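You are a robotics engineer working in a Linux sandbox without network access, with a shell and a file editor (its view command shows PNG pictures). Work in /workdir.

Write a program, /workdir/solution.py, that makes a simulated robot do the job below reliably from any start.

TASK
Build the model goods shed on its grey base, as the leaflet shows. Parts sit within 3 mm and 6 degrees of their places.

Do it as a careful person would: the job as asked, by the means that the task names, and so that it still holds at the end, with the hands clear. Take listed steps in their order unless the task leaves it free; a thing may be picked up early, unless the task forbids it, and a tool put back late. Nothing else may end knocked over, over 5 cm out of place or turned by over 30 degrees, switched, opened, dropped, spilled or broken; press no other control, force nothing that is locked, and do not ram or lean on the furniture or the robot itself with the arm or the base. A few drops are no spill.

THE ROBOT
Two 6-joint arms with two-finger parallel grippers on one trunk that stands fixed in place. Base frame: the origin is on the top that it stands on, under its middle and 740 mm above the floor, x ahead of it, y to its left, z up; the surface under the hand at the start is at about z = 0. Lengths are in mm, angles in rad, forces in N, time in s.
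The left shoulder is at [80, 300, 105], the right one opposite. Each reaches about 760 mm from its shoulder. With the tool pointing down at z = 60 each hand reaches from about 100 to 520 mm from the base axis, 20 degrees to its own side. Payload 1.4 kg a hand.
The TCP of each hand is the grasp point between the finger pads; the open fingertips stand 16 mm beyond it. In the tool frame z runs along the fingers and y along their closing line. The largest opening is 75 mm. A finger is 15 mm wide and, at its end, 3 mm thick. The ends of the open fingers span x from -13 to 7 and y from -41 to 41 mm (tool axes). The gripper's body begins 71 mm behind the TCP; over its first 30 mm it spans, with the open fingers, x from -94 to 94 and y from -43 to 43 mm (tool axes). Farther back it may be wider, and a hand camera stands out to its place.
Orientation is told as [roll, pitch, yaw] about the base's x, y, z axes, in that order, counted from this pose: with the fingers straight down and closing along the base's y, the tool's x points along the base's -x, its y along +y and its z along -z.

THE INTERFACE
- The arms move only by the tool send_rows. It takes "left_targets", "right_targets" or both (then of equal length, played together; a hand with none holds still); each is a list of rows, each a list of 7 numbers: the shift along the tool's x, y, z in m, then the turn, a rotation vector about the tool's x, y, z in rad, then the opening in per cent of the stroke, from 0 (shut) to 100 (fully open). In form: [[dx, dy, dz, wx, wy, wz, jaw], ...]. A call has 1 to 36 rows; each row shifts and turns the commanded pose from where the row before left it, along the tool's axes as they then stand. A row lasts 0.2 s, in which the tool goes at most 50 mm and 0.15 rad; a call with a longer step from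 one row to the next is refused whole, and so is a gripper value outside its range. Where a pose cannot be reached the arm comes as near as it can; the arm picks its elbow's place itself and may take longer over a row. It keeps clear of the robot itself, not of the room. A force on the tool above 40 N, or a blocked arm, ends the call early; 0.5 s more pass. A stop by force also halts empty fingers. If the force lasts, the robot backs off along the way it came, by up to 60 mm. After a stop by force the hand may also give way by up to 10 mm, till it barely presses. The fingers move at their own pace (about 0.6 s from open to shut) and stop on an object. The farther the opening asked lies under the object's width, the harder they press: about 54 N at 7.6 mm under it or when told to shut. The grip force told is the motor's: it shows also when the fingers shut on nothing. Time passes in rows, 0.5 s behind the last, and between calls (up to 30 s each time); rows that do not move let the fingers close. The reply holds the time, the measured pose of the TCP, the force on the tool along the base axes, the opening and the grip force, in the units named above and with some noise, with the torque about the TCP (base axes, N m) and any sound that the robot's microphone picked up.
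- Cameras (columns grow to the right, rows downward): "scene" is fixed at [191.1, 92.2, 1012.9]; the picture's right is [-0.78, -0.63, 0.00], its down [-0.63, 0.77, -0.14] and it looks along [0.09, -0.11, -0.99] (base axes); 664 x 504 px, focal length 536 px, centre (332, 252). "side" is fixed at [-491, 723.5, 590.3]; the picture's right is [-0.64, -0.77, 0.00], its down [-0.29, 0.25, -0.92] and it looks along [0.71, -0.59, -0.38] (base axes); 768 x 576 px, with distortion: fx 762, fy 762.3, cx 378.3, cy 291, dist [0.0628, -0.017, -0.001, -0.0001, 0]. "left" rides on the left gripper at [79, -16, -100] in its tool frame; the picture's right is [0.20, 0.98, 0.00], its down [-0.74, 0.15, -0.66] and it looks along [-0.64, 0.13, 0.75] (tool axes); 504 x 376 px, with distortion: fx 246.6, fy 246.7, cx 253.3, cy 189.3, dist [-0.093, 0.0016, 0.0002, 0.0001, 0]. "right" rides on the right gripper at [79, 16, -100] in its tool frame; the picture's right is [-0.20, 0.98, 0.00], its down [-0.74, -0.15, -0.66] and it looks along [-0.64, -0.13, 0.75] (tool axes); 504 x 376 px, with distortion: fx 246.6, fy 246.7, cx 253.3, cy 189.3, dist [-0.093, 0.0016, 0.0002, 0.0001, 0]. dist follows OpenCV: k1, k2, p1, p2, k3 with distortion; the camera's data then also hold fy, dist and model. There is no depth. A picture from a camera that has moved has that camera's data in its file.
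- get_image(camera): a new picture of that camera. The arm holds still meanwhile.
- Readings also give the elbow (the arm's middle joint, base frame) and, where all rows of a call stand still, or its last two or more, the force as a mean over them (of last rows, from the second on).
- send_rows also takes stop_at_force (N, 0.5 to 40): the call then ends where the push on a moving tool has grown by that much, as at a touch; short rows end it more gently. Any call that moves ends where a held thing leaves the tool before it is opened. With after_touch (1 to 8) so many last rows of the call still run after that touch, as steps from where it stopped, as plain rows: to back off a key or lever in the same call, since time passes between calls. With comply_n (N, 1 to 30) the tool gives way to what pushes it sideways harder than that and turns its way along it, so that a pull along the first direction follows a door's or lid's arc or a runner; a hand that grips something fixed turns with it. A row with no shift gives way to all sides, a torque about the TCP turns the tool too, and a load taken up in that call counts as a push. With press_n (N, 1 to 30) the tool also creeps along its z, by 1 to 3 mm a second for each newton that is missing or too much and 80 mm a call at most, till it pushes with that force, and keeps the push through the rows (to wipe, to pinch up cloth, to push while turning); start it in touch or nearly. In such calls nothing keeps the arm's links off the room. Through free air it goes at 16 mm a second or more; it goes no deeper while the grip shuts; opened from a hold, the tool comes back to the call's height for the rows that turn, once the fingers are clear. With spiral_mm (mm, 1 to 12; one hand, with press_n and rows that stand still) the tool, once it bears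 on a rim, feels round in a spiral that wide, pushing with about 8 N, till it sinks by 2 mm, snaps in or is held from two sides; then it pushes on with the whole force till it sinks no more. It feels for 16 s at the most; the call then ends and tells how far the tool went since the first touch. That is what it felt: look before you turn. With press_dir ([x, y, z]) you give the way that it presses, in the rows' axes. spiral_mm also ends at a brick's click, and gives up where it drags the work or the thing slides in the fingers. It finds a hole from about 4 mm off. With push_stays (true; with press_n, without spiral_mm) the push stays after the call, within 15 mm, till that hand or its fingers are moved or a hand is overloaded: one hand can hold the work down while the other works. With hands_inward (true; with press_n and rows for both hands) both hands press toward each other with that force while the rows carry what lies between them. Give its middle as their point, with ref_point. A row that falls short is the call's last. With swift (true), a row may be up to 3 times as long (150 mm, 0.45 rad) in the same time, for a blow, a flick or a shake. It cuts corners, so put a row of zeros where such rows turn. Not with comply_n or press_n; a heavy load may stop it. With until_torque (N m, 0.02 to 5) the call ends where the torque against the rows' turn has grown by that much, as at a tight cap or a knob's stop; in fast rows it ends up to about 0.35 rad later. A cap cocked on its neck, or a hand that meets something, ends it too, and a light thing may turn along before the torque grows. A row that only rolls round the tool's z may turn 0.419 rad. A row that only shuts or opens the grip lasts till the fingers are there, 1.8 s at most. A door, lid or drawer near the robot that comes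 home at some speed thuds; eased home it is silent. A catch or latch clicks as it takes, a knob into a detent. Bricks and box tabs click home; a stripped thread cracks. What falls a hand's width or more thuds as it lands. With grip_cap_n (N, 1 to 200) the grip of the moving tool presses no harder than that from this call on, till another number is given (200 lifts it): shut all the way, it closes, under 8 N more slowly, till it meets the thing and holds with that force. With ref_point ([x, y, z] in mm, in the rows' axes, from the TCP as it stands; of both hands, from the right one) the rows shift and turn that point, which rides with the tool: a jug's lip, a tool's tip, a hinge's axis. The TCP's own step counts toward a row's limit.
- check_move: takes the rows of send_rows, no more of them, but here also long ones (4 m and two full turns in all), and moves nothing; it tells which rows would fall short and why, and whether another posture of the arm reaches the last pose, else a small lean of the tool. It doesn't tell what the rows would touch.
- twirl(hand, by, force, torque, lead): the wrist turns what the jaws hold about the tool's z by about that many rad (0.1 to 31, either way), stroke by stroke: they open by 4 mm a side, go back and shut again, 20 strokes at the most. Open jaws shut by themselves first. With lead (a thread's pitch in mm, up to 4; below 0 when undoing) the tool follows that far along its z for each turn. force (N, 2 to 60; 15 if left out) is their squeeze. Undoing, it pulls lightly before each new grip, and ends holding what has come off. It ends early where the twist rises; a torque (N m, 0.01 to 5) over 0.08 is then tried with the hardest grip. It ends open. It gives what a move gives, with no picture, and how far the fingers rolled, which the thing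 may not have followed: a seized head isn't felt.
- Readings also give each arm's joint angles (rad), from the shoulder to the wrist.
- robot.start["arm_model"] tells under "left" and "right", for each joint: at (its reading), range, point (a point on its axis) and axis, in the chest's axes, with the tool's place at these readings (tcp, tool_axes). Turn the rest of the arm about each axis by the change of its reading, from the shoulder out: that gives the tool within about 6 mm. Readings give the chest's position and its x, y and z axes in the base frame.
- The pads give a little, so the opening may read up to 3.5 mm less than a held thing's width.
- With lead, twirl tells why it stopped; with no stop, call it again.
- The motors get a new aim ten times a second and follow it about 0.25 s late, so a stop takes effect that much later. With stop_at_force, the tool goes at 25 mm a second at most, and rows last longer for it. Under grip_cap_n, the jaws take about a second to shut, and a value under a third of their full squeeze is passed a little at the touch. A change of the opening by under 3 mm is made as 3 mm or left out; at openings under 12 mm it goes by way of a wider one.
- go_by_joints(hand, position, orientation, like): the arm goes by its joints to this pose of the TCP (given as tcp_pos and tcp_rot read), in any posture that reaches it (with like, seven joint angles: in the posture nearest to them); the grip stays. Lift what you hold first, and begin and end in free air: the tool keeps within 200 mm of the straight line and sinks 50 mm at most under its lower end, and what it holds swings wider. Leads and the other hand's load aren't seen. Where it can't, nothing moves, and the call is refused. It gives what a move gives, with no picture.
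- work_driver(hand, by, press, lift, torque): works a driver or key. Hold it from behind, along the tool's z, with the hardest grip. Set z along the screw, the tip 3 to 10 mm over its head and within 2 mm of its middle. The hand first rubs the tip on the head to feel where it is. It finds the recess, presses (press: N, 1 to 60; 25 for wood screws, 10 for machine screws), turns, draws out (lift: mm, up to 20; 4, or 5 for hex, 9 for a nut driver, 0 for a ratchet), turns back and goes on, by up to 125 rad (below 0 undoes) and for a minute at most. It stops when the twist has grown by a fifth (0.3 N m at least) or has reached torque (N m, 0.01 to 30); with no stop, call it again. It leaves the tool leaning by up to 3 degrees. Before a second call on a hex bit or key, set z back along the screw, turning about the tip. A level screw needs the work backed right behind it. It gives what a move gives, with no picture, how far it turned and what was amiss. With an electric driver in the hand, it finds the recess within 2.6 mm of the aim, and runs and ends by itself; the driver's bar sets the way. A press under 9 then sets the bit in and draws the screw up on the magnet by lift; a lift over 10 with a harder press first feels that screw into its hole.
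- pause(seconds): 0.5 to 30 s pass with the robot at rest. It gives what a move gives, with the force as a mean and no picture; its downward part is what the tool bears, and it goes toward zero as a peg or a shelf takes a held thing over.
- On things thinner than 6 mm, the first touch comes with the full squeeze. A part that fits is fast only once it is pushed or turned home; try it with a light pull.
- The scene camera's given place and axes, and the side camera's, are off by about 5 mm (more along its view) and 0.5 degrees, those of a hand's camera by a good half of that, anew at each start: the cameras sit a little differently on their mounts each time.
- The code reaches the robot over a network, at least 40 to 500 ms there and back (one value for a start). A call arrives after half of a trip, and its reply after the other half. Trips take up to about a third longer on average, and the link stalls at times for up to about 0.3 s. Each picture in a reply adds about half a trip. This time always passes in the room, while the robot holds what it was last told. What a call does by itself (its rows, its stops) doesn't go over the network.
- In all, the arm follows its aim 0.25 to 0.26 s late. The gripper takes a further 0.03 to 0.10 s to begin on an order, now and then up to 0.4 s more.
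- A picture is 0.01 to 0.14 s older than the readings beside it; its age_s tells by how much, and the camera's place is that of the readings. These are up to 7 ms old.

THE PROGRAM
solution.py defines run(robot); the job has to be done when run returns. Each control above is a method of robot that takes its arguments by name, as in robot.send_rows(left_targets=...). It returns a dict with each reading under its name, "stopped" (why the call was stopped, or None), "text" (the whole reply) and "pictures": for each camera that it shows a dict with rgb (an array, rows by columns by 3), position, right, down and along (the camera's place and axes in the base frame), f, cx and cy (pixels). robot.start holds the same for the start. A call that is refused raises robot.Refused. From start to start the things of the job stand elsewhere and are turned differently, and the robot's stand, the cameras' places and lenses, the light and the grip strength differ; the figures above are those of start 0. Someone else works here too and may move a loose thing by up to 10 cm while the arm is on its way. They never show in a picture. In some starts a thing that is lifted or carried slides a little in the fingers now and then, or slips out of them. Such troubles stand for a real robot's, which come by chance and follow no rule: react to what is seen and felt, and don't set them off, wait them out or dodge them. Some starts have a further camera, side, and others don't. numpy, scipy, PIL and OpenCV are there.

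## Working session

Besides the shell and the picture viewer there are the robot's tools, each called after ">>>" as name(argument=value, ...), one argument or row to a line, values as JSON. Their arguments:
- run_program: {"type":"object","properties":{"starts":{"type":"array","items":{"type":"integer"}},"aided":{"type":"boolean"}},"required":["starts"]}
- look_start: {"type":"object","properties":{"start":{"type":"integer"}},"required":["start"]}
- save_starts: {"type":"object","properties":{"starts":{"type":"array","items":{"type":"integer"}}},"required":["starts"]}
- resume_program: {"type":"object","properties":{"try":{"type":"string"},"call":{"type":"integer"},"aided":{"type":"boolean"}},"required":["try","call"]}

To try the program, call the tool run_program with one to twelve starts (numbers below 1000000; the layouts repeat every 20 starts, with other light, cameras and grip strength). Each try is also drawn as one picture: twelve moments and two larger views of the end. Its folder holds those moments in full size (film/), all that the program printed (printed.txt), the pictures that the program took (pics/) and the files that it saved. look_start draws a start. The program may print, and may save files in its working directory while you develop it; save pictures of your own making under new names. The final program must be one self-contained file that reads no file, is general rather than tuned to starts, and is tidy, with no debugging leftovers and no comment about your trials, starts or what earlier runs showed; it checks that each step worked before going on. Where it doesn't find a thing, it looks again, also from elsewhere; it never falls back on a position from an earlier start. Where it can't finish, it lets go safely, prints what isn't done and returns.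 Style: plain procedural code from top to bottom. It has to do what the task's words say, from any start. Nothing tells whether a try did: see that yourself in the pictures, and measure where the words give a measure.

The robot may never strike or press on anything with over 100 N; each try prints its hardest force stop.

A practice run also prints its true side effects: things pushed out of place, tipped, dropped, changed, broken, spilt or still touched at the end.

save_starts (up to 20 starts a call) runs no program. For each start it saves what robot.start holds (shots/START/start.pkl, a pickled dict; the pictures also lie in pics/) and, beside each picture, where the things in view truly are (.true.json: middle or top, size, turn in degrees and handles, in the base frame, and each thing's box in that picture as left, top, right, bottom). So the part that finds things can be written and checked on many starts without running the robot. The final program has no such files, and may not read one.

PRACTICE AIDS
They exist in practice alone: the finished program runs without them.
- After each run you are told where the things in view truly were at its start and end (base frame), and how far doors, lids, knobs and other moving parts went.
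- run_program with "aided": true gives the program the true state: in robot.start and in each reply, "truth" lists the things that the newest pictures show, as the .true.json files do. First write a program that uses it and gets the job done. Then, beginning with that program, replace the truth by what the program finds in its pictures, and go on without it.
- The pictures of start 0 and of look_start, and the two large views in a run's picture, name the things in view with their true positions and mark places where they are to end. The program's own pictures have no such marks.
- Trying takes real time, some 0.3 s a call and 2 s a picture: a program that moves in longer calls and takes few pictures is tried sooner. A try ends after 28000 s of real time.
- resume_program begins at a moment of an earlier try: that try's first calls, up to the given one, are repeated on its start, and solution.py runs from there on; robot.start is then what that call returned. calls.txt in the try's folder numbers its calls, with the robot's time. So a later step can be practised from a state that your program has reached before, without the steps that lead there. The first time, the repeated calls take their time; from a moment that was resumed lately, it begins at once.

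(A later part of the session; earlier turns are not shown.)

```bash
cd /workdir; ls; ls dev dev/src; wc -l dev/src/*.py; cat dev/build.sh; cat dev/main_dev.py
```

```text
dev
pics
runs
shots
solution.py
start0
v
dev:
__pycache__
a.txt
b.txt
build.sh
bundle.py
camu.py
core.py
diag.py
dv.py
e1.py
ed.py
expl.py
fitshape.py
g9.pkl
g9b.pkl
g9c.pkl
kin.py
lab.py
main_dev.py
main_drop.py
old
par.json
par2.json
plan.py
plan2.py
reg.pkl
res.py
resid.py
s9.pkl
sca.pkl
scb.pkl
shp.py
slide.py
sm.sh
src
t1.py
t10.py
t11.py
t12.py
t13.py
t14.py
t15.py
t16.py
t17.py
t2.py
t3.py
t4.py
t5.py
t6.py
t7.py
t8.py
t9.py
trail.pkl

dev/src:
a_math.py
b_shapes.py
c_parts.py
d_map.py
e_vision.py
f_arms.py
g_plan.py
h_find.py
h_gone.py
h_look.py
i_grasp.py
j_build.py
k_run.py
   85 dev/src/a_math.py
  127 dev/src/b_shapes.py
  112 dev/src/c_parts.py
  103 dev/src/d_map.py
  243 dev/src/e_vision.py
  216 dev/src/f_arms.py
  138 dev/src/g_plan.py
  110 dev/src/h_find.py
   99 dev/src/h_gone.py
  254 dev/src/h_look.py
  146 dev/src/i_grasp.py
  233 dev/src/j_build.py
   17 dev/src/k_run.py
 1883 total
#!/bin/bash
cat /workdir/dev/src/[a-z]_*.py > /workdir/dev/core.py
import sys; sys.path.insert(0,'/workdir/dev')
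from dv import *
import dv
RESUME=None
def run(robot):
  try:
    if RESUME: build(robot,restore(RESUME[0]));[park(robot,h) for h in HANDS]
    else: dv.run(robot)
    picture(robot,'scene')
    for n in ('chimney','vent','barrel','pot'):
        if FRAMES[n]['sure']: say('END',n,six(offset(nearest_seat(n),where(n,STEPS[n][0]))))
  finally: dump()
```

```bash
cd /workdir/dev/src; cat a_math.py b_shapes.py c_parts.py d_map.py
```

```text
"""Builds the model goods shed as its leaflet shows. Lengths are in mm, angles in rad.

The fixed camera finds the parts. The hand cameras then fit solid models of the parts to the
edges in their pictures, which tells where the hand, the held part and its seat truly are.
"""
import itertools

import cv2
import numpy as np
from scipy.spatial import ConvexHull
from scipy.spatial.transform import Rotation

DEG = np.pi / 180
RANDOM = np.random.default_rng(1)


# ---------------------------------------------------------------- poses

def rotation(vector):
    return cv2.Rodrigues(np.asarray(vector, float))[0]


def rotation_vector(R):
    return Rotation.from_matrix(R).as_rotvec()


def pose(R, p=(0, 0, 0)):
    T = np.zeros(np.shape(R)[:-2] + (4, 4))
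    T[..., :3, :3], T[..., :3, 3], T[..., 3, 3] = R, p, 1
    return T


def turn(axis, angles):
    """The poses that are turned by these angles about the axis "x", "y" or "z"."""
    i, j = {"x": (1, 2), "y": (2, 0), "z": (0, 1)}[axis]
    T = np.zeros(np.shape(angles) + (4, 4)) + np.eye(4)
    T[..., i, i] = T[..., j, j] = np.cos(angles)
    T[..., j, i], T[..., i, j] = np.sin(angles), -np.sin(angles)
    return T


def at(x=0.0, y=0.0, z=0.0, yaw=0.0):
    T = turn("z", yaw)
    T[..., 0, 3], T[..., 1, 3], T[..., 2, 3] = x, y, z
    return T


def inverse(T):
    return np.linalg.inv(T)


def apply(T, points):
    return np.asarray(points, float) @ np.swapaxes(T[..., :3, :3], -1, -2) + T[..., None, :3, 3]


def nudge(six):
    """The pose of a shift and a turn."""
    return pose(rotation(six[3:]), six[:3])


def offset(A, B):
    """The shift and turn that lead from pose A to pose B, in the axes of A."""
    D = inverse(A) @ B
    return np.r_[D[:3, 3], rotation_vector(D[:3, :3])]


def yaw_of(T):
    return np.arctan2(T[1, 0] - T[0, 1], T[0, 0] + T[1, 1])


def lean_of(T):
    return np.arccos(np.clip(T[2, 2], -1, 1))


def spread(x, y, z, roll, pitch, yaw):
    """The covariance of a pose, from deviations in mm and degrees."""
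    return np.diag(np.square([x, y, z, roll * DEG, pitch * DEG, yaw * DEG]))


def length(v):
    return np.linalg.norm(v, axis=-1)


def unit(v):
    return v / np.maximum(length(v), 1e-9)[..., None]


# ---------------------------------------------------------------- solid models

# The usual colour of each paint on a face that looks up, and on an upright face.
PAINTS = {
    "table": ((224, 184, 154), (224, 184, 154)),
    "mat": ((105, 110, 76), (105, 110, 76)),
    "stone": ((170, 137, 114), (54, 37, 22)),
    "hole": ((76, 56, 42), (36, 24, 16)),
    "step": ((222, 175, 129), (120, 85, 55)),
    "rack": ((152, 100, 53), (71, 38, 11)),
    "post": ((58, 31, 19), (48, 23, 12)),
    "brick": ((150, 58, 34), (92, 28, 12)),
    "cream": ((203, 157, 118), (122, 87, 53)),
    "green": ((70, 72, 36), (40, 38, 12)),
    "pane": ((90, 62, 44), (62, 39, 24)),
    "beam": ((148, 93, 46), (52, 24, 5)),
    "slate": ((75, 61, 56), (44, 31, 26)),
    "ridge": ((169, 69, 32), (98, 26, 8)),
    "lead": ((102, 79, 68), (58, 39, 29)),
    "zinc": ((190, 150, 120), (120, 89, 62)),
    "lid": ((88, 72, 68), (60, 46, 42)),
    "flue": ((128, 90, 56), (90, 60, 35)),
    "soot": ((72, 38, 24), (40, 22, 12)),
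    "clay": ((195, 92, 40), (107, 36, 7)),
    "blue": ((75, 83, 99), (36, 36, 45)),
    "paper": ((202, 166, 139), (202, 166, 139)),
    "print": ((132, 101, 79), (132, 101, 79)),
    "ink": ((70, 49, 37), (70, 49, 37)),
    "finger": ((52, 36, 27), (46, 31, 22)),
}
PAINT_NAMES = list(PAINTS)
PAINT_COLOURS = np.array(list(PAINTS.values()), float)


def solid(points, paint):
    """The convex solid round these points."""
    points = np.array(points, float)
    hull = ConvexHull(points)
    planes = hull.equations[np.unique(hull.equations.round(4) + 0.0, axis=0, return_index=True)[1]]
    corners = points[hull.vertices]
    lies_on = np.abs(corners @ planes[:, :3].T + planes[:, 3]) < 0.02
    edges = [(corners[i], corners[j]) for i, j in itertools.combinations(range(len(corners)), 2)
             if (lies_on[i] & lies_on[j]).sum() > 1]
    bounds = np.c_[np.r_[np.eye(3), -np.eye(3)], np.r_[-corners.max(0), corners.min(0)]]
    faces = np.c_[points[hull.simplices].reshape(-1, 9), hull.equations[:, :3], np.full(len(hull.simplices), PAINT_NAMES.index(paint))]
    return {"planes": planes, "paint": PAINT_NAMES.index(paint), "edges": edges, "corners": corners, "faces": faces,
            "fence": np.unique(np.r_[planes, bounds].round(4) + 0.0, axis=0)}


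def box(xs, ys, zs, paint):
    return solid(list(itertools.product(xs, ys, zs)), paint)


def stack(levels, paint):
    """The solid round level oblongs on the z axis, each given by its length, width and height."""
    return solid([(a * x / 2, b * y / 2, z) for x, y, z in levels for a in (-1, 1) for b in (-1, 1)], paint)


def block(x, y, zs, paint):
    """A box of this length and width, centred on the z axis."""
    return stack([(x, y, z) for z in zs], paint)


def drum(radius, zs, paint, chamfer=0.0, sides=20):
    rings = {(radius - chamfer, zs[0]), (radius, zs[0] + chamfer), (radius, zs[1])}
    return solid([(r * np.cos(a), r * np.sin(a), z) for a in np.arange(sides) * 2 * np.pi / sides for r, z in rings], paint)


def prism(xs, section, paint):
    """A section in y and z, mirrored in y and drawn out along x."""
    return solid([(x, side * y, z) for x in xs for y, z in section for side in (-1, 1)], paint)


def plate(outline, thickness, paint):
    """An outline in x and z, made thick along y."""
    return solid([(x, y, z) for x, z in outline for y in (-thickness / 2, thickness / 2)], paint)


def pierced(xs, ys, zs, holes, floor, paint, floor_paint="hole"):
    """A slab with oblong holes (x0, x1, y0, y1) that reach down to the floor, as boxes."""
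    solids = [box(xs, ys, (zs[0], floor), paint)]
    cuts = sorted({*ys, *(y for hole in holes for y in hole[2:])})
    for y0, y1 in zip(cuts, cuts[1:]):
        gaps = sorted(x for hole in holes if hole[2] <= y0 < hole[3] for x in hole[:2])
        ends = [xs[0], *gaps, xs[1]]
        solids += [box(span, (y0, y1), (floor, zs[1]), paint) for span in zip(ends[::2], ends[1::2])]
    return solids + [box(hole[:2], hole[2:], (floor, floor + 0.05), floor_paint) for hole in holes]


def along_edges(solids, pitch):
    """Points strewn along the edges of solids, each with its edge's direction and number."""
    strewn = []
    for number, (a, b) in enumerate(edge for s in solids for edge in s["edges"]):
        count = int(length(b - a) / pitch + 0.3)
        strewn += [(*(a + (b - a) * (k + 0.5) / count), *unit(b - a), number) for k in range(count)]
    return np.reshape(strewn, (-1, 7))


def over_faces(solids, count=1500):
    """Points strewn evenly over the faces of solids, each with its face's normal and paint."""
    faces = np.concatenate([s["faces"] for s in solids])
    areas = length(np.cross(faces[:, 3:6] - faces[:, :3], faces[:, 6:9] - faces[:, :3]))
    faces = RANDOM.choice(faces, count, p=areas / areas.sum())
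    return np.c_[np.einsum("nk,nkc->nc", RANDOM.dirichlet((1, 1, 1), count), faces[:, :9].reshape(-1, 3, 3)), faces[:, 9:]]


def shape(solids, hulls=None, pitch=1.5, above=-1e3):
    """Packs solids for ray casting and for fitting their edges above this height.
    The hulls are plainer solids to keep clear of."""
    width = max(len(s["planes"]) for s in solids)
    planes = np.tile([0, 0, 0, -1.0], (len(solids), width, 1))
    for i, s in enumerate(solids):
        planes[i, :len(s["planes"])] = s["planes"]

    def outside(points):
        return (np.einsum("nc,skc->nsk", points, planes[..., :3]) + planes[..., 3]).max(2).min(1) > -0.02

    strewn, skin = along_edges(solids, pitch), over_faces(solids)
    strewn, skin = strewn[outside(strewn[:, :3]) & (strewn[:, 2] > above)], skin[outside(skin[:, :3] + 0.04 * skin[:, 3:6])]
    corners = np.concatenate([s["corners"] for s in solids])
    low, high = corners.min(0), corners.max(0)
    hulls = [box(*zip(low, high), "lead")] if hulls is None else hulls
    return {"planes": planes, "paints": np.array([s["paint"] for s in solids]), "strewn": strewn, "skin": skin,
            "low": low, "high": high, "hulls": [s["fence"] for s in hulls], "pieces": [s["fence"] for s in solids],
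            "outline": np.concatenate([along_edges(hulls, 16.0)[:, :3], *(s["corners"] for s in hulls)])}


# ---------------------------------------------------------------- the kit

FINGER_SECTIONS = [(13.7, 7, -4, -0.3, 2.5), (0.2, 7.5, -15.8, -0.5, 4.5), (-13.5, 7.5, -27.9, 0.3, 7),
                   (-57.7, 7.6, -68.0, 3.2, 25.0), (-62.0, 7.6, -90.0, 3.2, 25.0)]  # z, front, back, inside, outside
SOCKETS = [(x, y) for x in (-78, -10, 58) for y in (-40, 40)]
RACK_HOLES = [(x, y) for x in (-25, 25) for y in (-48, 0, 48)]
RACK_SLOTS = {"door": (-69, -48), "window 1": (-23, -48), "window 2": (23, -48), "plain": (69, -48),
              "partition": (-69, 42), "gable 1": (0, 42), "gable 2": (69, 42)}
RACKED = {**{f"post {number}": ("post rack", at(*hole, 4)) for number, hole in enumerate(RACK_HOLES, 1)},
          **{name: ("wall rack", at(*slot, 4, np.pi / 2)) for name, slot in RACK_SLOTS.items()}}
LOOSE = ("base", "roof", "beam", "chimney", "barrel", "vent", "pot")
DECK = 18.0


def finger(side):
    solids = [solid([(x, side * y, z) for z, *xy in pair for x in xy[:2] for y in xy[2:]], "finger")
              for pair in zip(FINGER_SECTIONS, FINGER_SECTIONS[1:])]
    return shape(solids + [box((-90, 9), sorted((-60 * side, 25 * side)), (-100, -60), "finger")], above=-45)


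def oblongs(middles, x_size, y_size):
    return [(x - x_size / 2, x + x_size / 2, y - y_size / 2, y + y_size / 2) for x, y in middles]


def base():
    slab = pierced((-101.9, 101.9), (-61.9, 61.9), (0, DECK), oblongs(SOCKETS, 16.7, 16.7), 4, "stone")
    step = box((-63.9, -24.2), (-57.9, -48.7), (DECK, 20), "step")
    return shape([*slab, step], [block(204, 124, (0, DECK), "stone")], above=1)


def wall_rack():
    slots = list(RACK_SLOTS.values())
    return shape(pierced((-81.9, 81.9), (-85, 85), (0, 13.7), oblongs(slots[:4], 7.6, 61.1) + oblongs(slots[4:], 7.6, 73.3), 4, "rack"))


def post():
    ribs = [(3.5, 14), (3.5, 70), (5, 74.5)]
    solids = [block(16, 16, (0, 14), "post"), stack([(8.6, 8.6, 14), (8.6, 8.6, 70), (7.8, 7.8, 74.5)], "post")]
    return shape(solids + [solid([(a * x, b * y, z) for w, z in ribs for x in (w, 8) for y in (w, 8)], "post")
                           for a in (-1, 1) for b in (-1, 1)])


def panel(*joinery):
    return shape([block(58.8, 5.5, (0, 61), "cream"), block(55.9, 5.6, (0, 59.2), "brick"), *joinery])


def notched(half, eaves, peak, notch, floor, thickness, paint):
    """The solids of a gable-shaped plate with a notch in its peak."""
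    wall = [(side * x, z) for x, z in ((half, 0), (half, eaves), (notch, floor)) for side in (-1, 1)]
    horns = [[(side * half, eaves), (side * notch, peak), (side * notch, eaves)] for side in (-1, 1)]
    return [plate(outline, thickness, paint) for outline in (wall, *horns)]


def gable(thickness, *facing):
    hull = plate([(side * x, z) for x, z in ((35.5, 0), (35.5, 71.3), (5.5, 92.2)) for side in (-1, 1)], 6, "cream")
    return shape([*notched(35.4, 71.2, 92.2, 5.5, 80, thickness, "cream"), *facing], [hull])


def roof():
    slopes = [solid([(x, a * y, z) for x in (-82, 82) for y, z in ((56.2, 4.2), (54, 0), (0, 43.1), (0, 39.7))], "slate") for a in (-1, 1)]
    ridge = [prism(xs, ((6, 39.1), (6, 47.8), (3.2, 50.3)), "ridge") for xs in ((-82, -62), (-36, 36), (62, 82))]
    collars = [part for x, dx, dy in ((-47, 14.9, 10.9), (50, 13.9, 13.9))
               for part in pierced((x - dx, x + dx), (-dy, dy), (34, 52.1), oblongs([(x, 0)], 2 * dx - 6.7, 2 * dy - 6.7), 43.2, "lead", "lead")]
    hulls = [prism((-82, 82), ((56, 0), (56, 3), (0, 42)), "slate"), block(164, 12, (38, 50), "ridge")]
    return shape(slopes + ridge + collars, hulls + [box((x - 14, x + 14), (-14, 14), (34, 52), "lead") for x in (-49, 49)])


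def leaflet():
    def patch(ys, heights, proud, paint):
        return solid(apply(turn("y", 30 * DEG), list(itertools.product((-proud, 1), ys, heights))), paint)

    sketches = [patch((y - 30, y + 30), (h - 18, h + 18), 0.1, "print") for y in (-150, -50, 50, 150) for h in (38, 125, 213)]
    return shape([patch((-211, 211), (0, 303), 0, "paper"), patch((-196, -106), (18, 72), 0.2, "ink"),
                  patch((-85, -10), (22, 72), 0.2, "ink"), *sketches],
                 [plate([(-6, 0), (146, 266), (250, 0)], 434, "paper")], pitch=50.0)


FINGERS = {side: finger(side) for side in (-1, 1)}
FORMS = {
    "mat": shape([block(326, 640, (0.4, 0.7), "mat")], pitch=4.0),
    "leaflet": leaflet(),
    "base": base(),
    "post rack": shape(pierced((-41.9, 41.9), (-67.8, 67.8), (0, 13.7), oblongs(RACK_HOLES, 18.1, 18.1), 4, "rack")),
    "wall rack": wall_rack(),
    "post": post(),
    "plain": panel(),
    "window": panel(block(26.3, 5.9, (25.2, 49.7), "pane"), block(29, 9.7, (22.7, 25.2), "cream")),
    "door": panel(block(30.1, 6.4, (0, 42.5), "green"), block(33.9, 11.4, (42.5, 47), "cream")),
    "gable": gable(5.5, *notched(34, 70.1, 89.7, 5.7, 76.7, 5.6, "brick")),
    "partition": gable(5.85),
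    "beam": shape([prism((-76, 76), ((5, 0), (5, 11.4), (0, 15)), "beam")]),
    "roof": roof(),
    "chimney": shape([stack([(17.9, 17.9, 0), (19.8, 19.8, 1), (19.8, 19.8, 8.9)], "cream"), block(19.8, 19.8, (8.9, 32.8), "brick"),
                      block(21.8, 21.8, (32.8, 41.7), "cream"), drum(6.4, (41.7, 41.75), "flue")]),
    "vent": shape([stack([(19.6, 11.9, 0), (22, 14.3, 1.2), (22, 14.3, 24.5)], "zinc"), {**block(18.3, 14.4, (10.3, 21.1), "pane"), "edges": []},
                   stack([(25.4, 16.9, 24.5), (11, 0, 31)], "lid")]),
    "barrel": shape([drum(10.7, (0, 29.8), "blue", 1.0)]),
    "pot": shape([drum(6.05, (0, 20), "clay", 1.5), drum(6.7, (20, 22), "clay"), {**drum(4.2, (22, 22.05), "soot"), "edges": []}]),
}
# In how many ways each kind of thing looks the same when it is turned about its upright axis, if not in two.
WAYS = {"post": 4, "chimney": 4, "barrel": 36, "pot": 18, "roof": 1, "base": 1, "wall rack": 1}


def kind_of(name):
    return name.rstrip(" 0123456789")


def symmetries(name):
    ways = WAYS.get(kind_of(name), 2)
    return turn("z", np.arange(ways) * 2 * np.pi / ways)


# ---------------------------------------------------------------- the map

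# Every thing, arm and camera is a frame with a pose in its parent. COV tells how sure all these
# poses are: each frame has six rows in it, and so has each set of an arm's joint errors.
FRAMES = {}
COV = np.zeros((330, 330))


def put(name, T, cov, parent=None, form=None):
    """Enters a frame anew, forgetting what was known of its pose."""
    frame = FRAMES.setdefault(name, {"rows": slice(6 * len(FRAMES), 6 * len(FRAMES) + 6), "form": form})
    rows = frame["rows"]
    frame.update(T=T, parent=parent, gain=np.eye(len(COV))[rows], errors=np.zeros(6), absent=False, sure=False)
    COV[rows, :] = COV[:, rows] = 0
    COV[rows, rows] = cov


def loosen(name, cov):
    rows = FRAMES[name]["rows"]
    COV[rows, rows] += cov


def lineage(name):
    return [name] + lineage(FRAMES[name]["parent"]) if name else []


def where(name, seen_from=None):
    frame = FRAMES[name]
    T = where(frame["parent"]) @ frame["T"] if frame["parent"] else frame["T"]
    return inverse(where(seen_from)) @ T if seen_from else T


def things():
    return [name for name, frame in FRAMES.items() if frame["form"] and not any(FRAMES[other]["absent"] for other in lineage(name))]


def family(name):
    """A thing and all that stands on it."""
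    return [other for other in things() if name in lineage(other)]


def scenery():
    """The things that do not ride on a hand."""
    return [name for name in things() if not set(lineage(name)) & set(HANDS)]


def rates(name, seen_from=None):
    """How the pose of a frame, as seen from another, changes with each row of the map."""
    total = np.zeros((6, len(COV)))
    for other in set(lineage(name)) ^ set(lineage(seen_from)):
        X = where(name, other)
        back = X[:3, :3].T
        carried = np.block([[back, back @ np.cross(np.eye(3), X[:3, 3]).T], [np.zeros((3, 3)), back]])
        total += (1 if other in lineage(name) else -1) * carried @ FRAMES[other]["gain"]
    return total


def doubt(name, seen_from=None):
    """The deviations of the pose of a frame, as seen from another."""
    A = rates(name, seen_from)
    return np.sqrt(np.diag(A @ COV @ A.T))


def hang(name, parent):
    """From now on the frame moves with this parent."""
    A, rows = rates(name, parent), FRAMES[name]["rows"]
    COV[rows, :] = A @ COV
    COV[:, rows] = COV @ A.T
    FRAMES[name].update(T=where(name, parent), parent=parent)


def correct(step):
    """Nudges all frames and joint errors by their rows of this step."""
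    for frame in FRAMES.values():
        frame["T"] = frame["T"] @ nudge(step[frame["rows"]])
        frame["errors"] = frame["errors"] + step[frame["rows"]]
    for hand in HANDS:
        place_arm(hand)


def learn(A, misses, cov):
    """Takes in that the quantities with the rates A are larger by these misses than mapped."""
    gain = COV @ A.T @ np.linalg.inv(A @ COV @ A.T + cov)
    COV[:] -= gain @ A @ COV
    COV[:] = (COV + COV.T) / 2
    correct(gain @ misses)


def settle(name, T, deviations, seen_from=None):
    """Takes in that a frame has this pose, within these deviations in its own axes."""
    learn(rates(name, seen_from), offset(where(name, seen_from), T), spread(*deviations))


def remember():
    return COV.copy(), {name: dict(frame) for name, frame in FRAMES.items()}


def recall(memory):
    COV[:] = memory[0]
    for name, frame in memory[1].items():
        FRAMES[name].update(frame)
```

```bash
cd /workdir/dev/src; cat e_vision.py f_arms.py
```

```text
# ---------------------------------------------------------------- pictures and rays

POINT_DOUBT, LINE_DOUBT = 0.55, 0.2  # pixels
TONE_AXES = np.array([[0.58, 0.58, 0.58], [2.13, -2.13, 0], [1.23, 1.23, -2.46]], np.float32).T
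GAMMA = 1.7  # on this scale of brightness a blurred edge is steepest where it truly lies
MODEL_DOUBT = spread(0.08, 0.08, 0.08, 0.05, 0.05, 0.05)


def camera_pose(picture):
    left, _, right = np.linalg.svd(np.c_[picture["right"], picture["down"], picture["along"]])
    return pose(left @ right, picture["position"])


def make_view(name, picture):
    rgb = picture["rgb"].astype(np.float32)
    return {"camera": name, "rgb": rgb, "size": np.array(rgb.shape[1::-1]), "slopes": {},
            "focal": np.array([picture["f"], picture.get("fy", picture["f"])]),
            "centre": np.array([picture["cx"], picture["cy"]]),
            "dist": np.array(picture.get("dist", np.zeros(5)), float)}


def distort(view, xy):
    k1, k2, p1, p2, k3 = view["dist"]
    x, y = xy[..., 0], xy[..., 1]
    r2 = np.minimum(x * x + y * y, 3.0)
    gain = 1 + r2 * (k1 + r2 * (k2 + r2 * k3))
    return np.stack([x * gain + 2 * p1 * x * y + p2 * (r2 + 2 * x * x),
                     y * gain + 2 * p2 * x * y + p1 * (r2 + 2 * y * y)], -1)


def project(view, points):
    """The pixels of points that are given in the camera's axes."""
    return distort(view, points[..., :2] / np.maximum(points[..., 2:], 1.0)) * view["focal"] + view["centre"]


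def rays(view, pixels):
    """The directions, in the camera's axes and with z = 1, of these pixels."""
    wanted = (pixels - view["centre"]) / view["focal"]
    xy = wanted.copy()
    for _ in range(12):
        xy += wanted - distort(view, xy)
    return np.concatenate([xy, np.ones_like(xy[..., :1])], -1)


def cast(C, directions, names):
    """What rays from the camera pose C meet first: depth, index into names, usual colour, and colours in light and in shade."""
    count = len(directions)
    falling = directions @ C[2, :3]
    depth = np.where(falling < -1e-3, (-0.3 - C[2, 3]) / np.minimum(falling, -1e-3), 1e4)
    owner, paint, upward = np.full(count, -1), np.zeros(count, int), np.ones(count)
    for index, name in enumerate(names):
        form, T = FRAMES[name]["form"], where(name)
        local = inverse(T) @ C
        origin, ways = local[:3, 3], directions @ local[:3, :3].T + 1e-9
        a, b = (form["low"] - 0.1 - origin) / ways, (form["high"] + 0.1 - origin) / ways
        enter, leave = np.minimum(a, b).max(1), np.maximum(a, b).min(1)
        near = np.flatnonzero((enter < leave) & (leave > 0) & (enter < depth))
        if not len(near):
            continue
        normals = form["planes"][..., :3]
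        rate = (ways[near] @ normals.reshape(-1, 3).T).reshape(len(near), *normals.shape[:2]) + 1e-12
        reach = -(normals @ origin + form["planes"][..., 3]) / rate
        entering = np.where(rate < 0, reach, -1e9)
        enter = entering.max(2)
        enter[(enter > np.where(rate > 0, reach, 1e9).min(2)) | (enter < 0)] = 1e9
        first, each = enter.argmin(1), np.arange(len(near))
        hit = enter[each, first] < depth[near]
        face, chosen = entering[each, first].argmax(1)[hit], near[hit]
        depth[chosen], owner[chosen] = enter[each, first][hit], index
        paint[chosen] = form["paints"][first[hit]]
        upward[chosen] = normals[first[hit], face] @ T[2, :3]
    lit = np.clip(upward * 2, 0, 2).round()[:, None] / 2
    return depth, owner, PAINT_COLOURS[paint, 0] * lit + PAINT_COLOURS[paint, 1] * (1 - lit), PAINT_COLOURS[paint]


def tone(rgb):
    """Colours as brightness and two hues, on a scale where a step is the same in light and shade."""
    return np.log(rgb + 25.0) @ TONE_AXES


def expected_edges(view, names, spacing=3.0):
    """The edge points of these things that the camera should see, with the colours on either side."""
    C, everything = where(view["camera"]), things()
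    found = []
    for index, name in enumerate(names):
        strewn, T = FRAMES[name]["form"]["strewn"], inverse(C) @ where(name)
        seen = apply(T, strewn[:, :3])
        pixels = project(view, seen)
        along = project(view, seen + 0.5 * strewn[:, 3:6] @ T[:3, :3].T) - pixels
        keep = (seen[:, 2] > 15) & (pixels > 3).all(1) & (pixels < view["size"] - 4).all(1)
        keep &= length(along) * seen[:, 2] > 0.08 * view["focal"][0]
        found.append(np.c_[np.full(len(seen), index), strewn[:, :3], seen, pixels, unit(along)[:, ::-1] * (1, -1), strewn[:, 6]][keep])
    found = np.concatenate(found)
    cells = np.c_[found[:, 0], found[:, 7:9] // spacing, found[:, 6] // 4, np.abs(found[:, 9]) // 0.25]
    found = found[np.unique(cells.astype(int) @ [10 ** 11, 10 ** 8, 10 ** 5, 10, 1], return_index=True)[1]]
    found = found[cast(C, found[:, 4:7] / found[:, 6:7], everything)[0] > found[:, 6] - 0.4]
    pixels, across = found[:, 7:9], found[:, 9:11]
    steps = np.array([-2.2, -0.15, 0.15, 2.2])[:, None, None]
    _, owner, colour, extremes = cast(C, rays(view, (pixels + steps * across).reshape(-1, 2)), everything)
    owner, colour, extremes = owner.reshape(4, -1), colour.reshape(4, -1, 3), extremes.reshape(4, -1, 2, 3)
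    jumps = length(np.diff(colour, axis=0))
    own = np.array([everything.index(name) for name in names])[found[:, 0].astype(int)]
    shaded = np.where((owner == own)[..., None], extremes[:, :, 1], colour)
    changes = np.stack([tone(each[2]) - tone(each[1]) for each in (colour, extremes[:, :, 0], shaded)], 1)
    changes = np.where(length(changes)[..., None] > 0.25, changes, changes[:, :1])
    keep = (length(changes[:, 0]) > 0.6) & (jumps[1] > 2.5 * np.maximum(jumps[0], jumps[2])) & (owner[1:3] == own).any(0)
    _, line, crowd = np.unique(found[keep, 0] * 1e4 + found[keep, 11], return_inverse=True, return_counts=True)
    return {"names": names, "index": found[keep, 0].astype(int), "points": found[keep, 1:4],
            "doubt": np.sqrt(POINT_DOUBT ** 2 + crowd[line] * LINE_DOUBT ** 2),
            "across": across[keep], "changes": changes[keep].astype(np.float32)}


def edge_pixels(view, edges):
    """The pixels of the edge points, and how they move with small nudges of their things."""
    names, each = edges["names"], np.arange(len(edges["index"]))
    T = np.array([where(name, view["camera"]) for name in names])[edges["index"]]
    seen = apply(T, edges["points"][:, None])[:, 0]
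    pixels = project(view, seen)
    shifts = np.stack([(project(view, seen + 0.01 * T[:, :3, k]) - pixels) / 0.01 for k in range(3)], -1)
    moves = np.zeros((len(each), len(names), 2, 6))
    moves[each, edges["index"]] = np.concatenate([shifts, np.cross(edges["points"][:, None], shifts)], -1)
    return pixels, moves.transpose(0, 2, 1, 3).reshape(len(each), 2, 6 * len(names))


def freedom(view, names):
    """How far these things may be off in the picture, as a root of their covariance, and the
    step of the map that goes with each of its columns."""
    A = np.concatenate([rates(name, view["camera"]) for name in names])
    root = np.linalg.cholesky(A @ COV @ A.T + np.kron(np.eye(len(names)), MODEL_DOUBT))
    return A, root, COV @ np.linalg.solve(root, A).T


def sample(image, pixels):
    pixels = pixels.astype(np.float32)
    return cv2.remap(image, pixels[..., 0], pixels[..., 1], cv2.INTER_LINEAR, borderMode=cv2.BORDER_REPLICATE)


def slopes(view, blur):
    """The change of tone along x and y over about four blur widths."""
    if blur not in view["slopes"]:
        soft = cv2.GaussianBlur(tone(view["rgb"]), (0, 0), blur)
        view["slopes"][blur] = [cv2.Sobel(soft, cv2.CV_32F, dx, 1 - dx, scale=np.hypot(blur, 1.2) * 2.5 / 8) for dx in (1, 0)]
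    return view["slopes"][blur]


def likeness(change, wanted):
    """From 0 to 1: how well changes of tone match the wanted ones in direction and size."""
    size = length(wanted)
    along = (change * wanted).sum(-1) / size
    aside = np.maximum((change * change).sum(-1) - along * along, 0)
    return np.clip(along / np.maximum(0.6 * size, 0.36), 0, 1) / (1 + aside / (0.2 + 0.12 * along * along))


def search(view, names):
    """The step of the map, within its doubt, that brings these things roughly onto the picture."""
    edges = expected_edges(view, names, 5.0)
    if len(edges["index"]) < 8:
        return np.zeros(len(COV))
    weights = 1 / np.sqrt(np.bincount(edges["index"])[edges["index"]] + 30.0)
    some = RANDOM.choice(len(weights), min(len(weights), 220), replace=False, p=weights / weights.sum())
    edges = {key: value if key == "names" else value[some] for key, value in edges.items()}
    pixels, moves = edge_pixels(view, edges)
    _, root, steps = freedom(view, names)
    moves = moves.reshape(-1, len(root)) @ root
    _, sizes, axes = np.linalg.svd(moves / np.sqrt(len(pixels)), full_matrices=False)
    axes, sizes = axes[sizes > 0.25], sizes[sizes > 0.25]
    if not (sizes > 0.8).any():
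        return np.zeros(len(COV))
    moves, wanted = moves @ axes.T, edges["changes"][:, 0]
    across = edges["across"].astype(np.float32)
    tries = RANDOM.normal(size=(1200, len(sizes))) * np.where(np.arange(len(sizes)) < 3, 1.3, 0.6)
    tries[0] = 0
    for blur in (4.0, 4.0, 2.5, 2.5, 1.5, 1.5, 1.0):
        if blur > 1.5 and blur > 0.8 * sizes[0]:
            continue
        spots = pixels + (tries @ moves.T).reshape(len(tries), -1, 2)
        dx, dy = slopes(view, blur)
        change = sample(dx, spots) * across[:, :1] + sample(dy, spots) * across[:, 1:]
        score = likeness(change, wanted).mean(1) - 0.004 * (tries ** 2).sum(1)
        best = tries[np.argsort(-score)[:12]]
        tries = np.repeat(best, 30, axis=0)
        tries += RANDOM.normal(size=tries.shape) * np.minimum(0.55 * blur / sizes, 0.6)
        tries[::30] = best
    return steps @ axes.T @ best[0]


def measure(view, edges, pixels, reach):
    """For each edge point, how far across it the picture's own edge lies, and how alike that is."""
    across, steps = edges["across"], np.arange(-reach - 2, reach + 2.1, 0.5)
    spots = pixels[:, None] + steps[:, None] * across[:, None]
    along = across[:, None, ::-1] * (1, -1)
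    line = sum(sample(view["rgb"], spots + k * along) for k in (-1.3, 0, 1.3)) / 3
    tones, line = tone(line), (line / 255) ** GAMMA
    alike = likeness((tones[:, 8:] - tones[:, :-8])[:, None], edges["changes"][:, :, None]).max(1)
    rise, way = line[:, 4:] + line[:, 3:-1] - line[:, 1:-3] - line[:, :-4], unit(line[:, 8:] - line[:, :-8])
    before, middle, after = [(rise[:, k:k + way.shape[1]] * way).sum(2) for k in (1, 2, 3)]
    worth = alike * ((middle >= before) & (middle > after))
    worth *= np.clip(middle / ((middle * alike).max(1, keepdims=True) + 1e-4), 0, 1) ** 0.5
    steps, each = steps[4:-4], np.arange(len(pixels))
    k = (worth * np.exp(-0.5 * (steps / (0.6 * reach)) ** 2)).argmax(1)
    between = 0.5 * (before - after)[each, k] / np.minimum((before - 2 * middle + after)[each, k], -1e-3)
    return steps[k] + 0.5 * np.clip(between, -1, 1), worth[each, k]


def agreement(view, name):
    """From 0 to 1: how closely the edges of a thing lie on the picture's, with short edges weighing as much as long ones."""
    edges = expected_edges(view, [name])
    if len(edges["index"]) < 12:
        return 0.0
    misses, worth = measure(view, edges, edge_pixels(view, edges)[0], 2.5)
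    return np.average(np.minimum(2 * worth, 1) * np.exp(-0.5 * (misses / 0.8) ** 2), weights=edges["doubt"] ** -2)


def fit(view, names):
    """Corrects the map till the edges of these things lie on the picture's.

    Returns, for each thing, how many edge points should show and which share of them does.
    """
    before, done = remember(), search(view, names)
    correct(done)
    for reach, softness in ((5.0, 1.5), (3.5, 0.8), (2.5, 0.5)):
        edges = expected_edges(view, names)
        if not len(edges["index"]):
            recall(before)
            return {name: (0, 0.0) for name in names}
        pixels, moves = edge_pixels(view, edges)
        misses, worth = measure(view, edges, pixels, reach)
        A, root, steps = freedom(view, names)
        moves = np.einsum("nc,nck->nk", edges["across"], moves)
        wanted, moves = misses + moves @ (A @ done), moves @ root
        for width in softness * np.array([3, 2, 1.4, 1, 1]):
            weights = (worth / edges["doubt"] / (1 + (misses / width) ** 2)) ** 2
            known = np.eye(len(root)) + (moves.T * weights) @ moves
            best = np.linalg.solve(known, moves.T @ (weights * wanted))
            misses = wanted - moves @ best
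        correct(steps @ best - done)
        done = steps @ best
    COV[:] -= steps @ (np.eye(len(root)) - np.linalg.inv(known)) @ steps.T
    counts = np.bincount(edges["index"], minlength=len(names))
    shown = np.bincount(edges["index"], (np.abs(misses) < 1.0) & (worth > 0.3), len(names))
    return dict(zip(names, zip(counts, shown / np.maximum(counts, 1))))


# ---------------------------------------------------------------- the arms

HANDS = {"left": 1, "right": -1}
ARMS = {}
FOOT = (60.0, 300.0, 105.0)
SHOULDER, UPPER_ARM, FOREARM, FOREARM_BEND, WRIST = 20.0, 264.0, 252.24, 0.2402, 74.1
DOWN = np.diag([-1.0, 1.0, -1.0, 1.0])
WRIST_TO_TCP = at(44.0, 0.0, 166.2)
LOWEST = np.array([-2.58, -1.536, 0.45, -1.536, -1.536, -2.059])
HIGHEST = np.array([2.58, 2.059, 3.054, 1.536, 1.536, 2.059])
FRICTION = np.array([0.005, 0.004, 0.014, 0.0095, 0.009, 0.009])  # how far each joint trails its aim
LOADED_FRICTION = np.array([0, 0.0128, 0, 0.013, 0.02, 0])  # and how much farther for each 300 mm of the hand's lever
STROKE = 75.0
ERROR_KINDS = {"zero": [0.02, 0.04, 0.04, 0.05, 0.04, 0.03],
               "sag": [1e-4, 0.008, 0.008, 0.012, 0.012, 1e-4],
               "play": [0.003, 1e-4, 1e-4, 0.001, 0.001, 0.001]}
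UNMODELLED = spread(1.0, 1.0, 1.0, 0.25, 0.25, 0.25)
JITTER = spread(0.4, 0.4, 0.3, 0.08, 0.08, 0.08)


def links(q):
    """The poses of upper arm, forearm, wrist and TCP on the arm's foot, at these joint angles."""
    q = np.moveaxis(q, -1, 0)
    upper = turn("z", q[0]) @ at(x=SHOULDER) @ turn("y", q[1])
    fore = upper @ at(z=UPPER_ARM) @ turn("y", q[2] - FOREARM_BEND)
    wrist = fore @ at(z=FOREARM) @ turn("y", q[3] + FOREARM_BEND) @ at(z=WRIST) @ turn("y", -np.pi)
    return upper, fore, wrist, wrist @ turn("x", q[4]) @ turn("z", q[5]) @ DOWN @ WRIST_TO_TCP


def joints_for(T):
    """The joint angles for these poses of the TCP on the arm's foot; nan where out of reach."""
    W = T @ inverse(WRIST_TO_TCP) @ DOWN
    heading = np.arctan2(W[..., 1, 3], W[..., 0, 3])
    M = turn("z", -heading) @ W
    pitch = np.arctan2(M[..., 0, 2], M[..., 2, 2]) + np.pi
    out, up = M[..., 0, 3] - SHOULDER - WRIST * np.sin(pitch), M[..., 2, 3] - WRIST * np.cos(pitch)
    cosine = (out ** 2 + up ** 2 - UPPER_ARM ** 2 - FOREARM ** 2) / (2 * UPPER_ARM * FOREARM)
    bend = np.arccos(np.where(np.abs(cosine) < 1, cosine, np.nan))
    shoulder = np.arctan2(out, up) - np.arctan2(FOREARM * np.sin(bend), UPPER_ARM + FOREARM * np.cos(bend))
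    return np.stack([heading, shoulder, bend + FOREARM_BEND, pitch - shoulder - bend - FOREARM_BEND,
                     np.arcsin(np.clip(-M[..., 1, 2], -1, 1)), np.arctan2(M[..., 1, 0], M[..., 1, 1])], -1)


def jacobian(q):
    """The shift and turn of the TCP, in the tool's axes, for each joint's turn."""
    D = inverse(links(q)[3]) @ links(q + 1e-5 * np.eye(6))[3]
    return np.c_[D[:, :3, 3], D[:, 2, 1], D[:, 0, 2], D[:, 1, 0]].T / 1e-5


def foot_of(hand):
    return at(FOOT[0], FOOT[1] * HANDS[hand], FOOT[2])


def joints_at(hand, T):
    """The true joint angles that bring the TCP to these poses of the map."""
    return joints_for(inverse(where(hand + " foot")) @ T @ inverse(FRAMES[hand]["T"]))


def error_sizes(q, side):
    """How strongly each kind of joint error acts: always, by the hand's lever, by the last move."""
    heights = apply(links(q + 1e-4 * np.eye(7, 6))[3], [(-30, 0, -110)])[:, 0, 2]
    return {"zero": np.ones(6), "sag": (heights[6] - heights[:6]) / 1e-4 / 300, "play": side}


def joint_errors(hand, q, side):
    """How far the joints truly are from their readings."""
    return sum(FRAMES[f"{hand} {kind}"]["errors"] * size for kind, size in error_sizes(q, side).items())


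def place_arm(hand):
    """Sets the arm's frame by its readings and by what is known of their errors."""
    arm = ARMS[hand]
    arm["q"] = arm["read"] + joint_errors(hand, arm["read"], arm["side"])
    sizes, J = error_sizes(arm["read"], arm["side"]), jacobian(arm["q"])
    FRAMES[hand + " arm"].update(T=links(arm["q"])[3],
                                 gain=sum(J * size @ FRAMES[f"{hand} {kind}"]["gain"] for kind, size in sizes.items()))


def room_in_joints(hand, q):
    """How far the joints stay inside their ranges, truly and by their readings."""
    read, lead = q - FRAMES[hand + " zero"]["errors"], FRICTION + 0.004
    room = np.minimum(np.minimum(q, read - lead) - LOWEST, HIGHEST - np.maximum(q, read + lead))
    return np.nan_to_num(room.min(-1), nan=-1.0)


def take_joints(hand, read):
    """Takes in new joint readings; what the error model misses fades as the posture changes."""
    arm, rows = ARMS[hand], FRAMES[hand]["rows"]
    way = length(read - arm["read"])
    if way > 0.003:
        kept = np.exp(-way / 0.8)
        FRAMES[hand]["T"] = nudge(kept * offset(np.eye(4), FRAMES[hand]["T"]))
        COV[rows, :] *= kept
        COV[:, rows] *= kept
        loosen(hand, (1 - kept ** 2) * UNMODELLED + JITTER)
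    arm["read"] = read
    place_arm(hand)


def read_pose(reply, hand):
    turned = Rotation.from_euler("xyz", reply[hand + "_tcp_rot"]).as_matrix()
    return pose(turned, reply[hand + "_tcp_pos"]) @ DOWN


def take_readings(reply):
    for hand, arm in ARMS.items():
        take_joints(hand, joints_for(inverse(foot_of(hand)) @ read_pose(reply, hand)))
        arm["opening"] = reply[hand + "_opening"]
        if arm["held"] and arm["opening"] < 0.7 * arm["width"] - 1.5:
            say("NOTE dropped", arm["held"], where(arm["held"])[:3, 3], reply["stopped"])
            hang(arm["held"], None)
            FRAMES[arm["held"]].update(absent=True, sure=False)
            arm["held"] = None
        for side in (-1, 1):
            put(f"{hand} finger {side}", at(y=side * arm["opening"] / 2), spread(0, 0.3, 0, 0, 0, 0), hand, FINGERS[side])


def enter_arms(start):
    for hand in HANDS:
        T = read_pose(start, hand)
        ARMS[hand] = {"read": joints_for(inverse(foot_of(hand)) @ T), "side": np.zeros(6), "bias": np.zeros(6), "band": FRICTION,
                      "jaw": STROKE, "held": None}
        for kind, sizes in ERROR_KINDS.items():
            put(f"{hand} {kind}", np.eye(4), np.diag(np.square(sizes)))
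        put(hand + " foot", foot_of(hand), spread(20, 20, 20, 0.4, 0.4, 0))
        put(hand + " arm", np.eye(4), np.zeros((6, 6)), hand + " foot")
        put(hand, np.eye(4), UNMODELLED, hand + " arm")
        put(hand + " grip", np.eye(4), np.zeros((6, 6)), hand)
        put(hand + " camera", inverse(T) @ camera_pose(start["pictures"][hand]), spread(2.2, 2.2, 2.8, 0.3, 0.3, 0.3), hand)
    take_readings(start)
    for hand in HANDS:
        settle(hand, where(hand), (6, 6, 6, 30, 30, 30))


# ---------------------------------------------------------------- moving

def set_aim(robot, hand):
    """Makes the pose that the arm reads its commanded pose, from which the next rows count."""
    arm = ARMS[hand]
    arm["aim"] = np.clip(arm["read"], LOWEST + 0.01, HIGHEST - 0.01)
    T = foot_of(hand) @ links(arm["aim"])[3] @ DOWN
    try:
        take_readings(robot.go_by_joints(hand=hand, position=T[:3, 3].tolist(),
                                         orientation=Rotation.from_matrix(T[:3, :3]).as_euler("xyz").tolist()))
    except robot.Refused:
        pass


def send_aims(robot, hand, aims, rest, **options):
    """Plays these joint aims as rows. False if the robot ended that early."""
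    arm, rows = ARMS[hand], []
    jaw = float(np.clip(arm["jaw"] / STROKE, 0, 1) * 100)
    for aim in aims:
        T = links(np.linspace(arm["aim"], aim, 9))[3]
        count = int(max(max(length(step[:3]) / 42, length(step[3:]) / 0.13) for step in map(offset, T, T[1:])) * 8) + 1
        T = links(np.linspace(arm["aim"], aim, count + 1))[3]
        rows += [[*(step * (0.001, 0.001, 0.001, 1, 1, 1)).tolist(), jaw] for step in map(offset, T, T[1:])]
        arm["aim"] = aim
    rows += [[0.0] * 6 + [jaw]] * rest
    for first in range(0, len(rows), 36):
        reply = robot.send_rows(**{hand + "_targets": rows[first:first + 36]}, **options)
        take_readings(reply)
        if reply["stopped"] or "out of reach" in reply["text"]:
            set_aim(robot, hand)
            return False
    return True


def friction(hand, q):
    return ARMS[hand]["band"] + LOADED_FRICTION * np.abs(error_sizes(q, 0)["sag"])


def aims_along(hand, path):
    """The aims that lead the true joints along a path: each leads its joint by the friction."""
    arm = ARMS[hand]
    here, aim, aims = arm["q"], arm["aim"], []
    for q in path:
        moves = np.abs(q - here) > 0.0015
        side, band = np.where(moves, np.sign(q - here), arm["side"]), friction(hand, q)
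        lead = side * band + arm["bias"] - joint_errors(hand, q - arm["q"] + arm["read"], side)
        if (side != arm["side"]).any():
            aims.append(np.where(moves, here + lead - 0.15 * side * band, aim))
        here, aim, arm["side"] = np.where(moves, q, here), np.where(moves, q + lead, aim), side
        aims.append(aim)
    return np.clip(aims, LOWEST + 0.003, HIGHEST - 0.003)


def follow(robot, hand, path, rest=3, free=True):
    """Leads the arm along a path of true joint angles; in free air, learns how far it trails."""
    arm = ARMS[hand]
    before = arm["read"]
    done = len(path) > 0 and not np.isnan(path).any() and send_aims(robot, hand, aims_along(hand, path), rest)
    if done and free and rest > 1:
        trailed = np.clip(arm["aim"] - arm["read"] - arm["side"] * friction(hand, arm["q"]) - arm["bias"], -0.008, 0.008)
        stuck = np.abs(arm["read"] - before) < 0.003
        arm["bias"] = arm["bias"] + np.where(stuck, 0.5 * (trailed * arm["side"] > 0), 0.2) * trailed
        arm["band"] = np.clip(arm["band"] + 0.08 * ~stuck * trailed * arm["side"], FRICTION - 0.003, FRICTION + 0.005)
    return done


def line(hand, A, B, step=12.0):
    """The joint angles along a straight line of the TCP, without its first pose."""
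    way = offset(A, B)
    count = int(max(length(way[:3]) / step, length(way[3:]) / 0.08)) + 1
    return joints_at(hand, np.array([A @ nudge(way * k / count) for k in range(1, count + 1)]))


def go_straight(robot, hand, T, step=12.0, **options):
    return follow(robot, hand, line(hand, where(hand), T, step), **options)


def set_jaws(robot, hand, opening, **options):
    ARMS[hand]["jaw"] = opening
    return send_aims(robot, hand, [], 2, **options)
```

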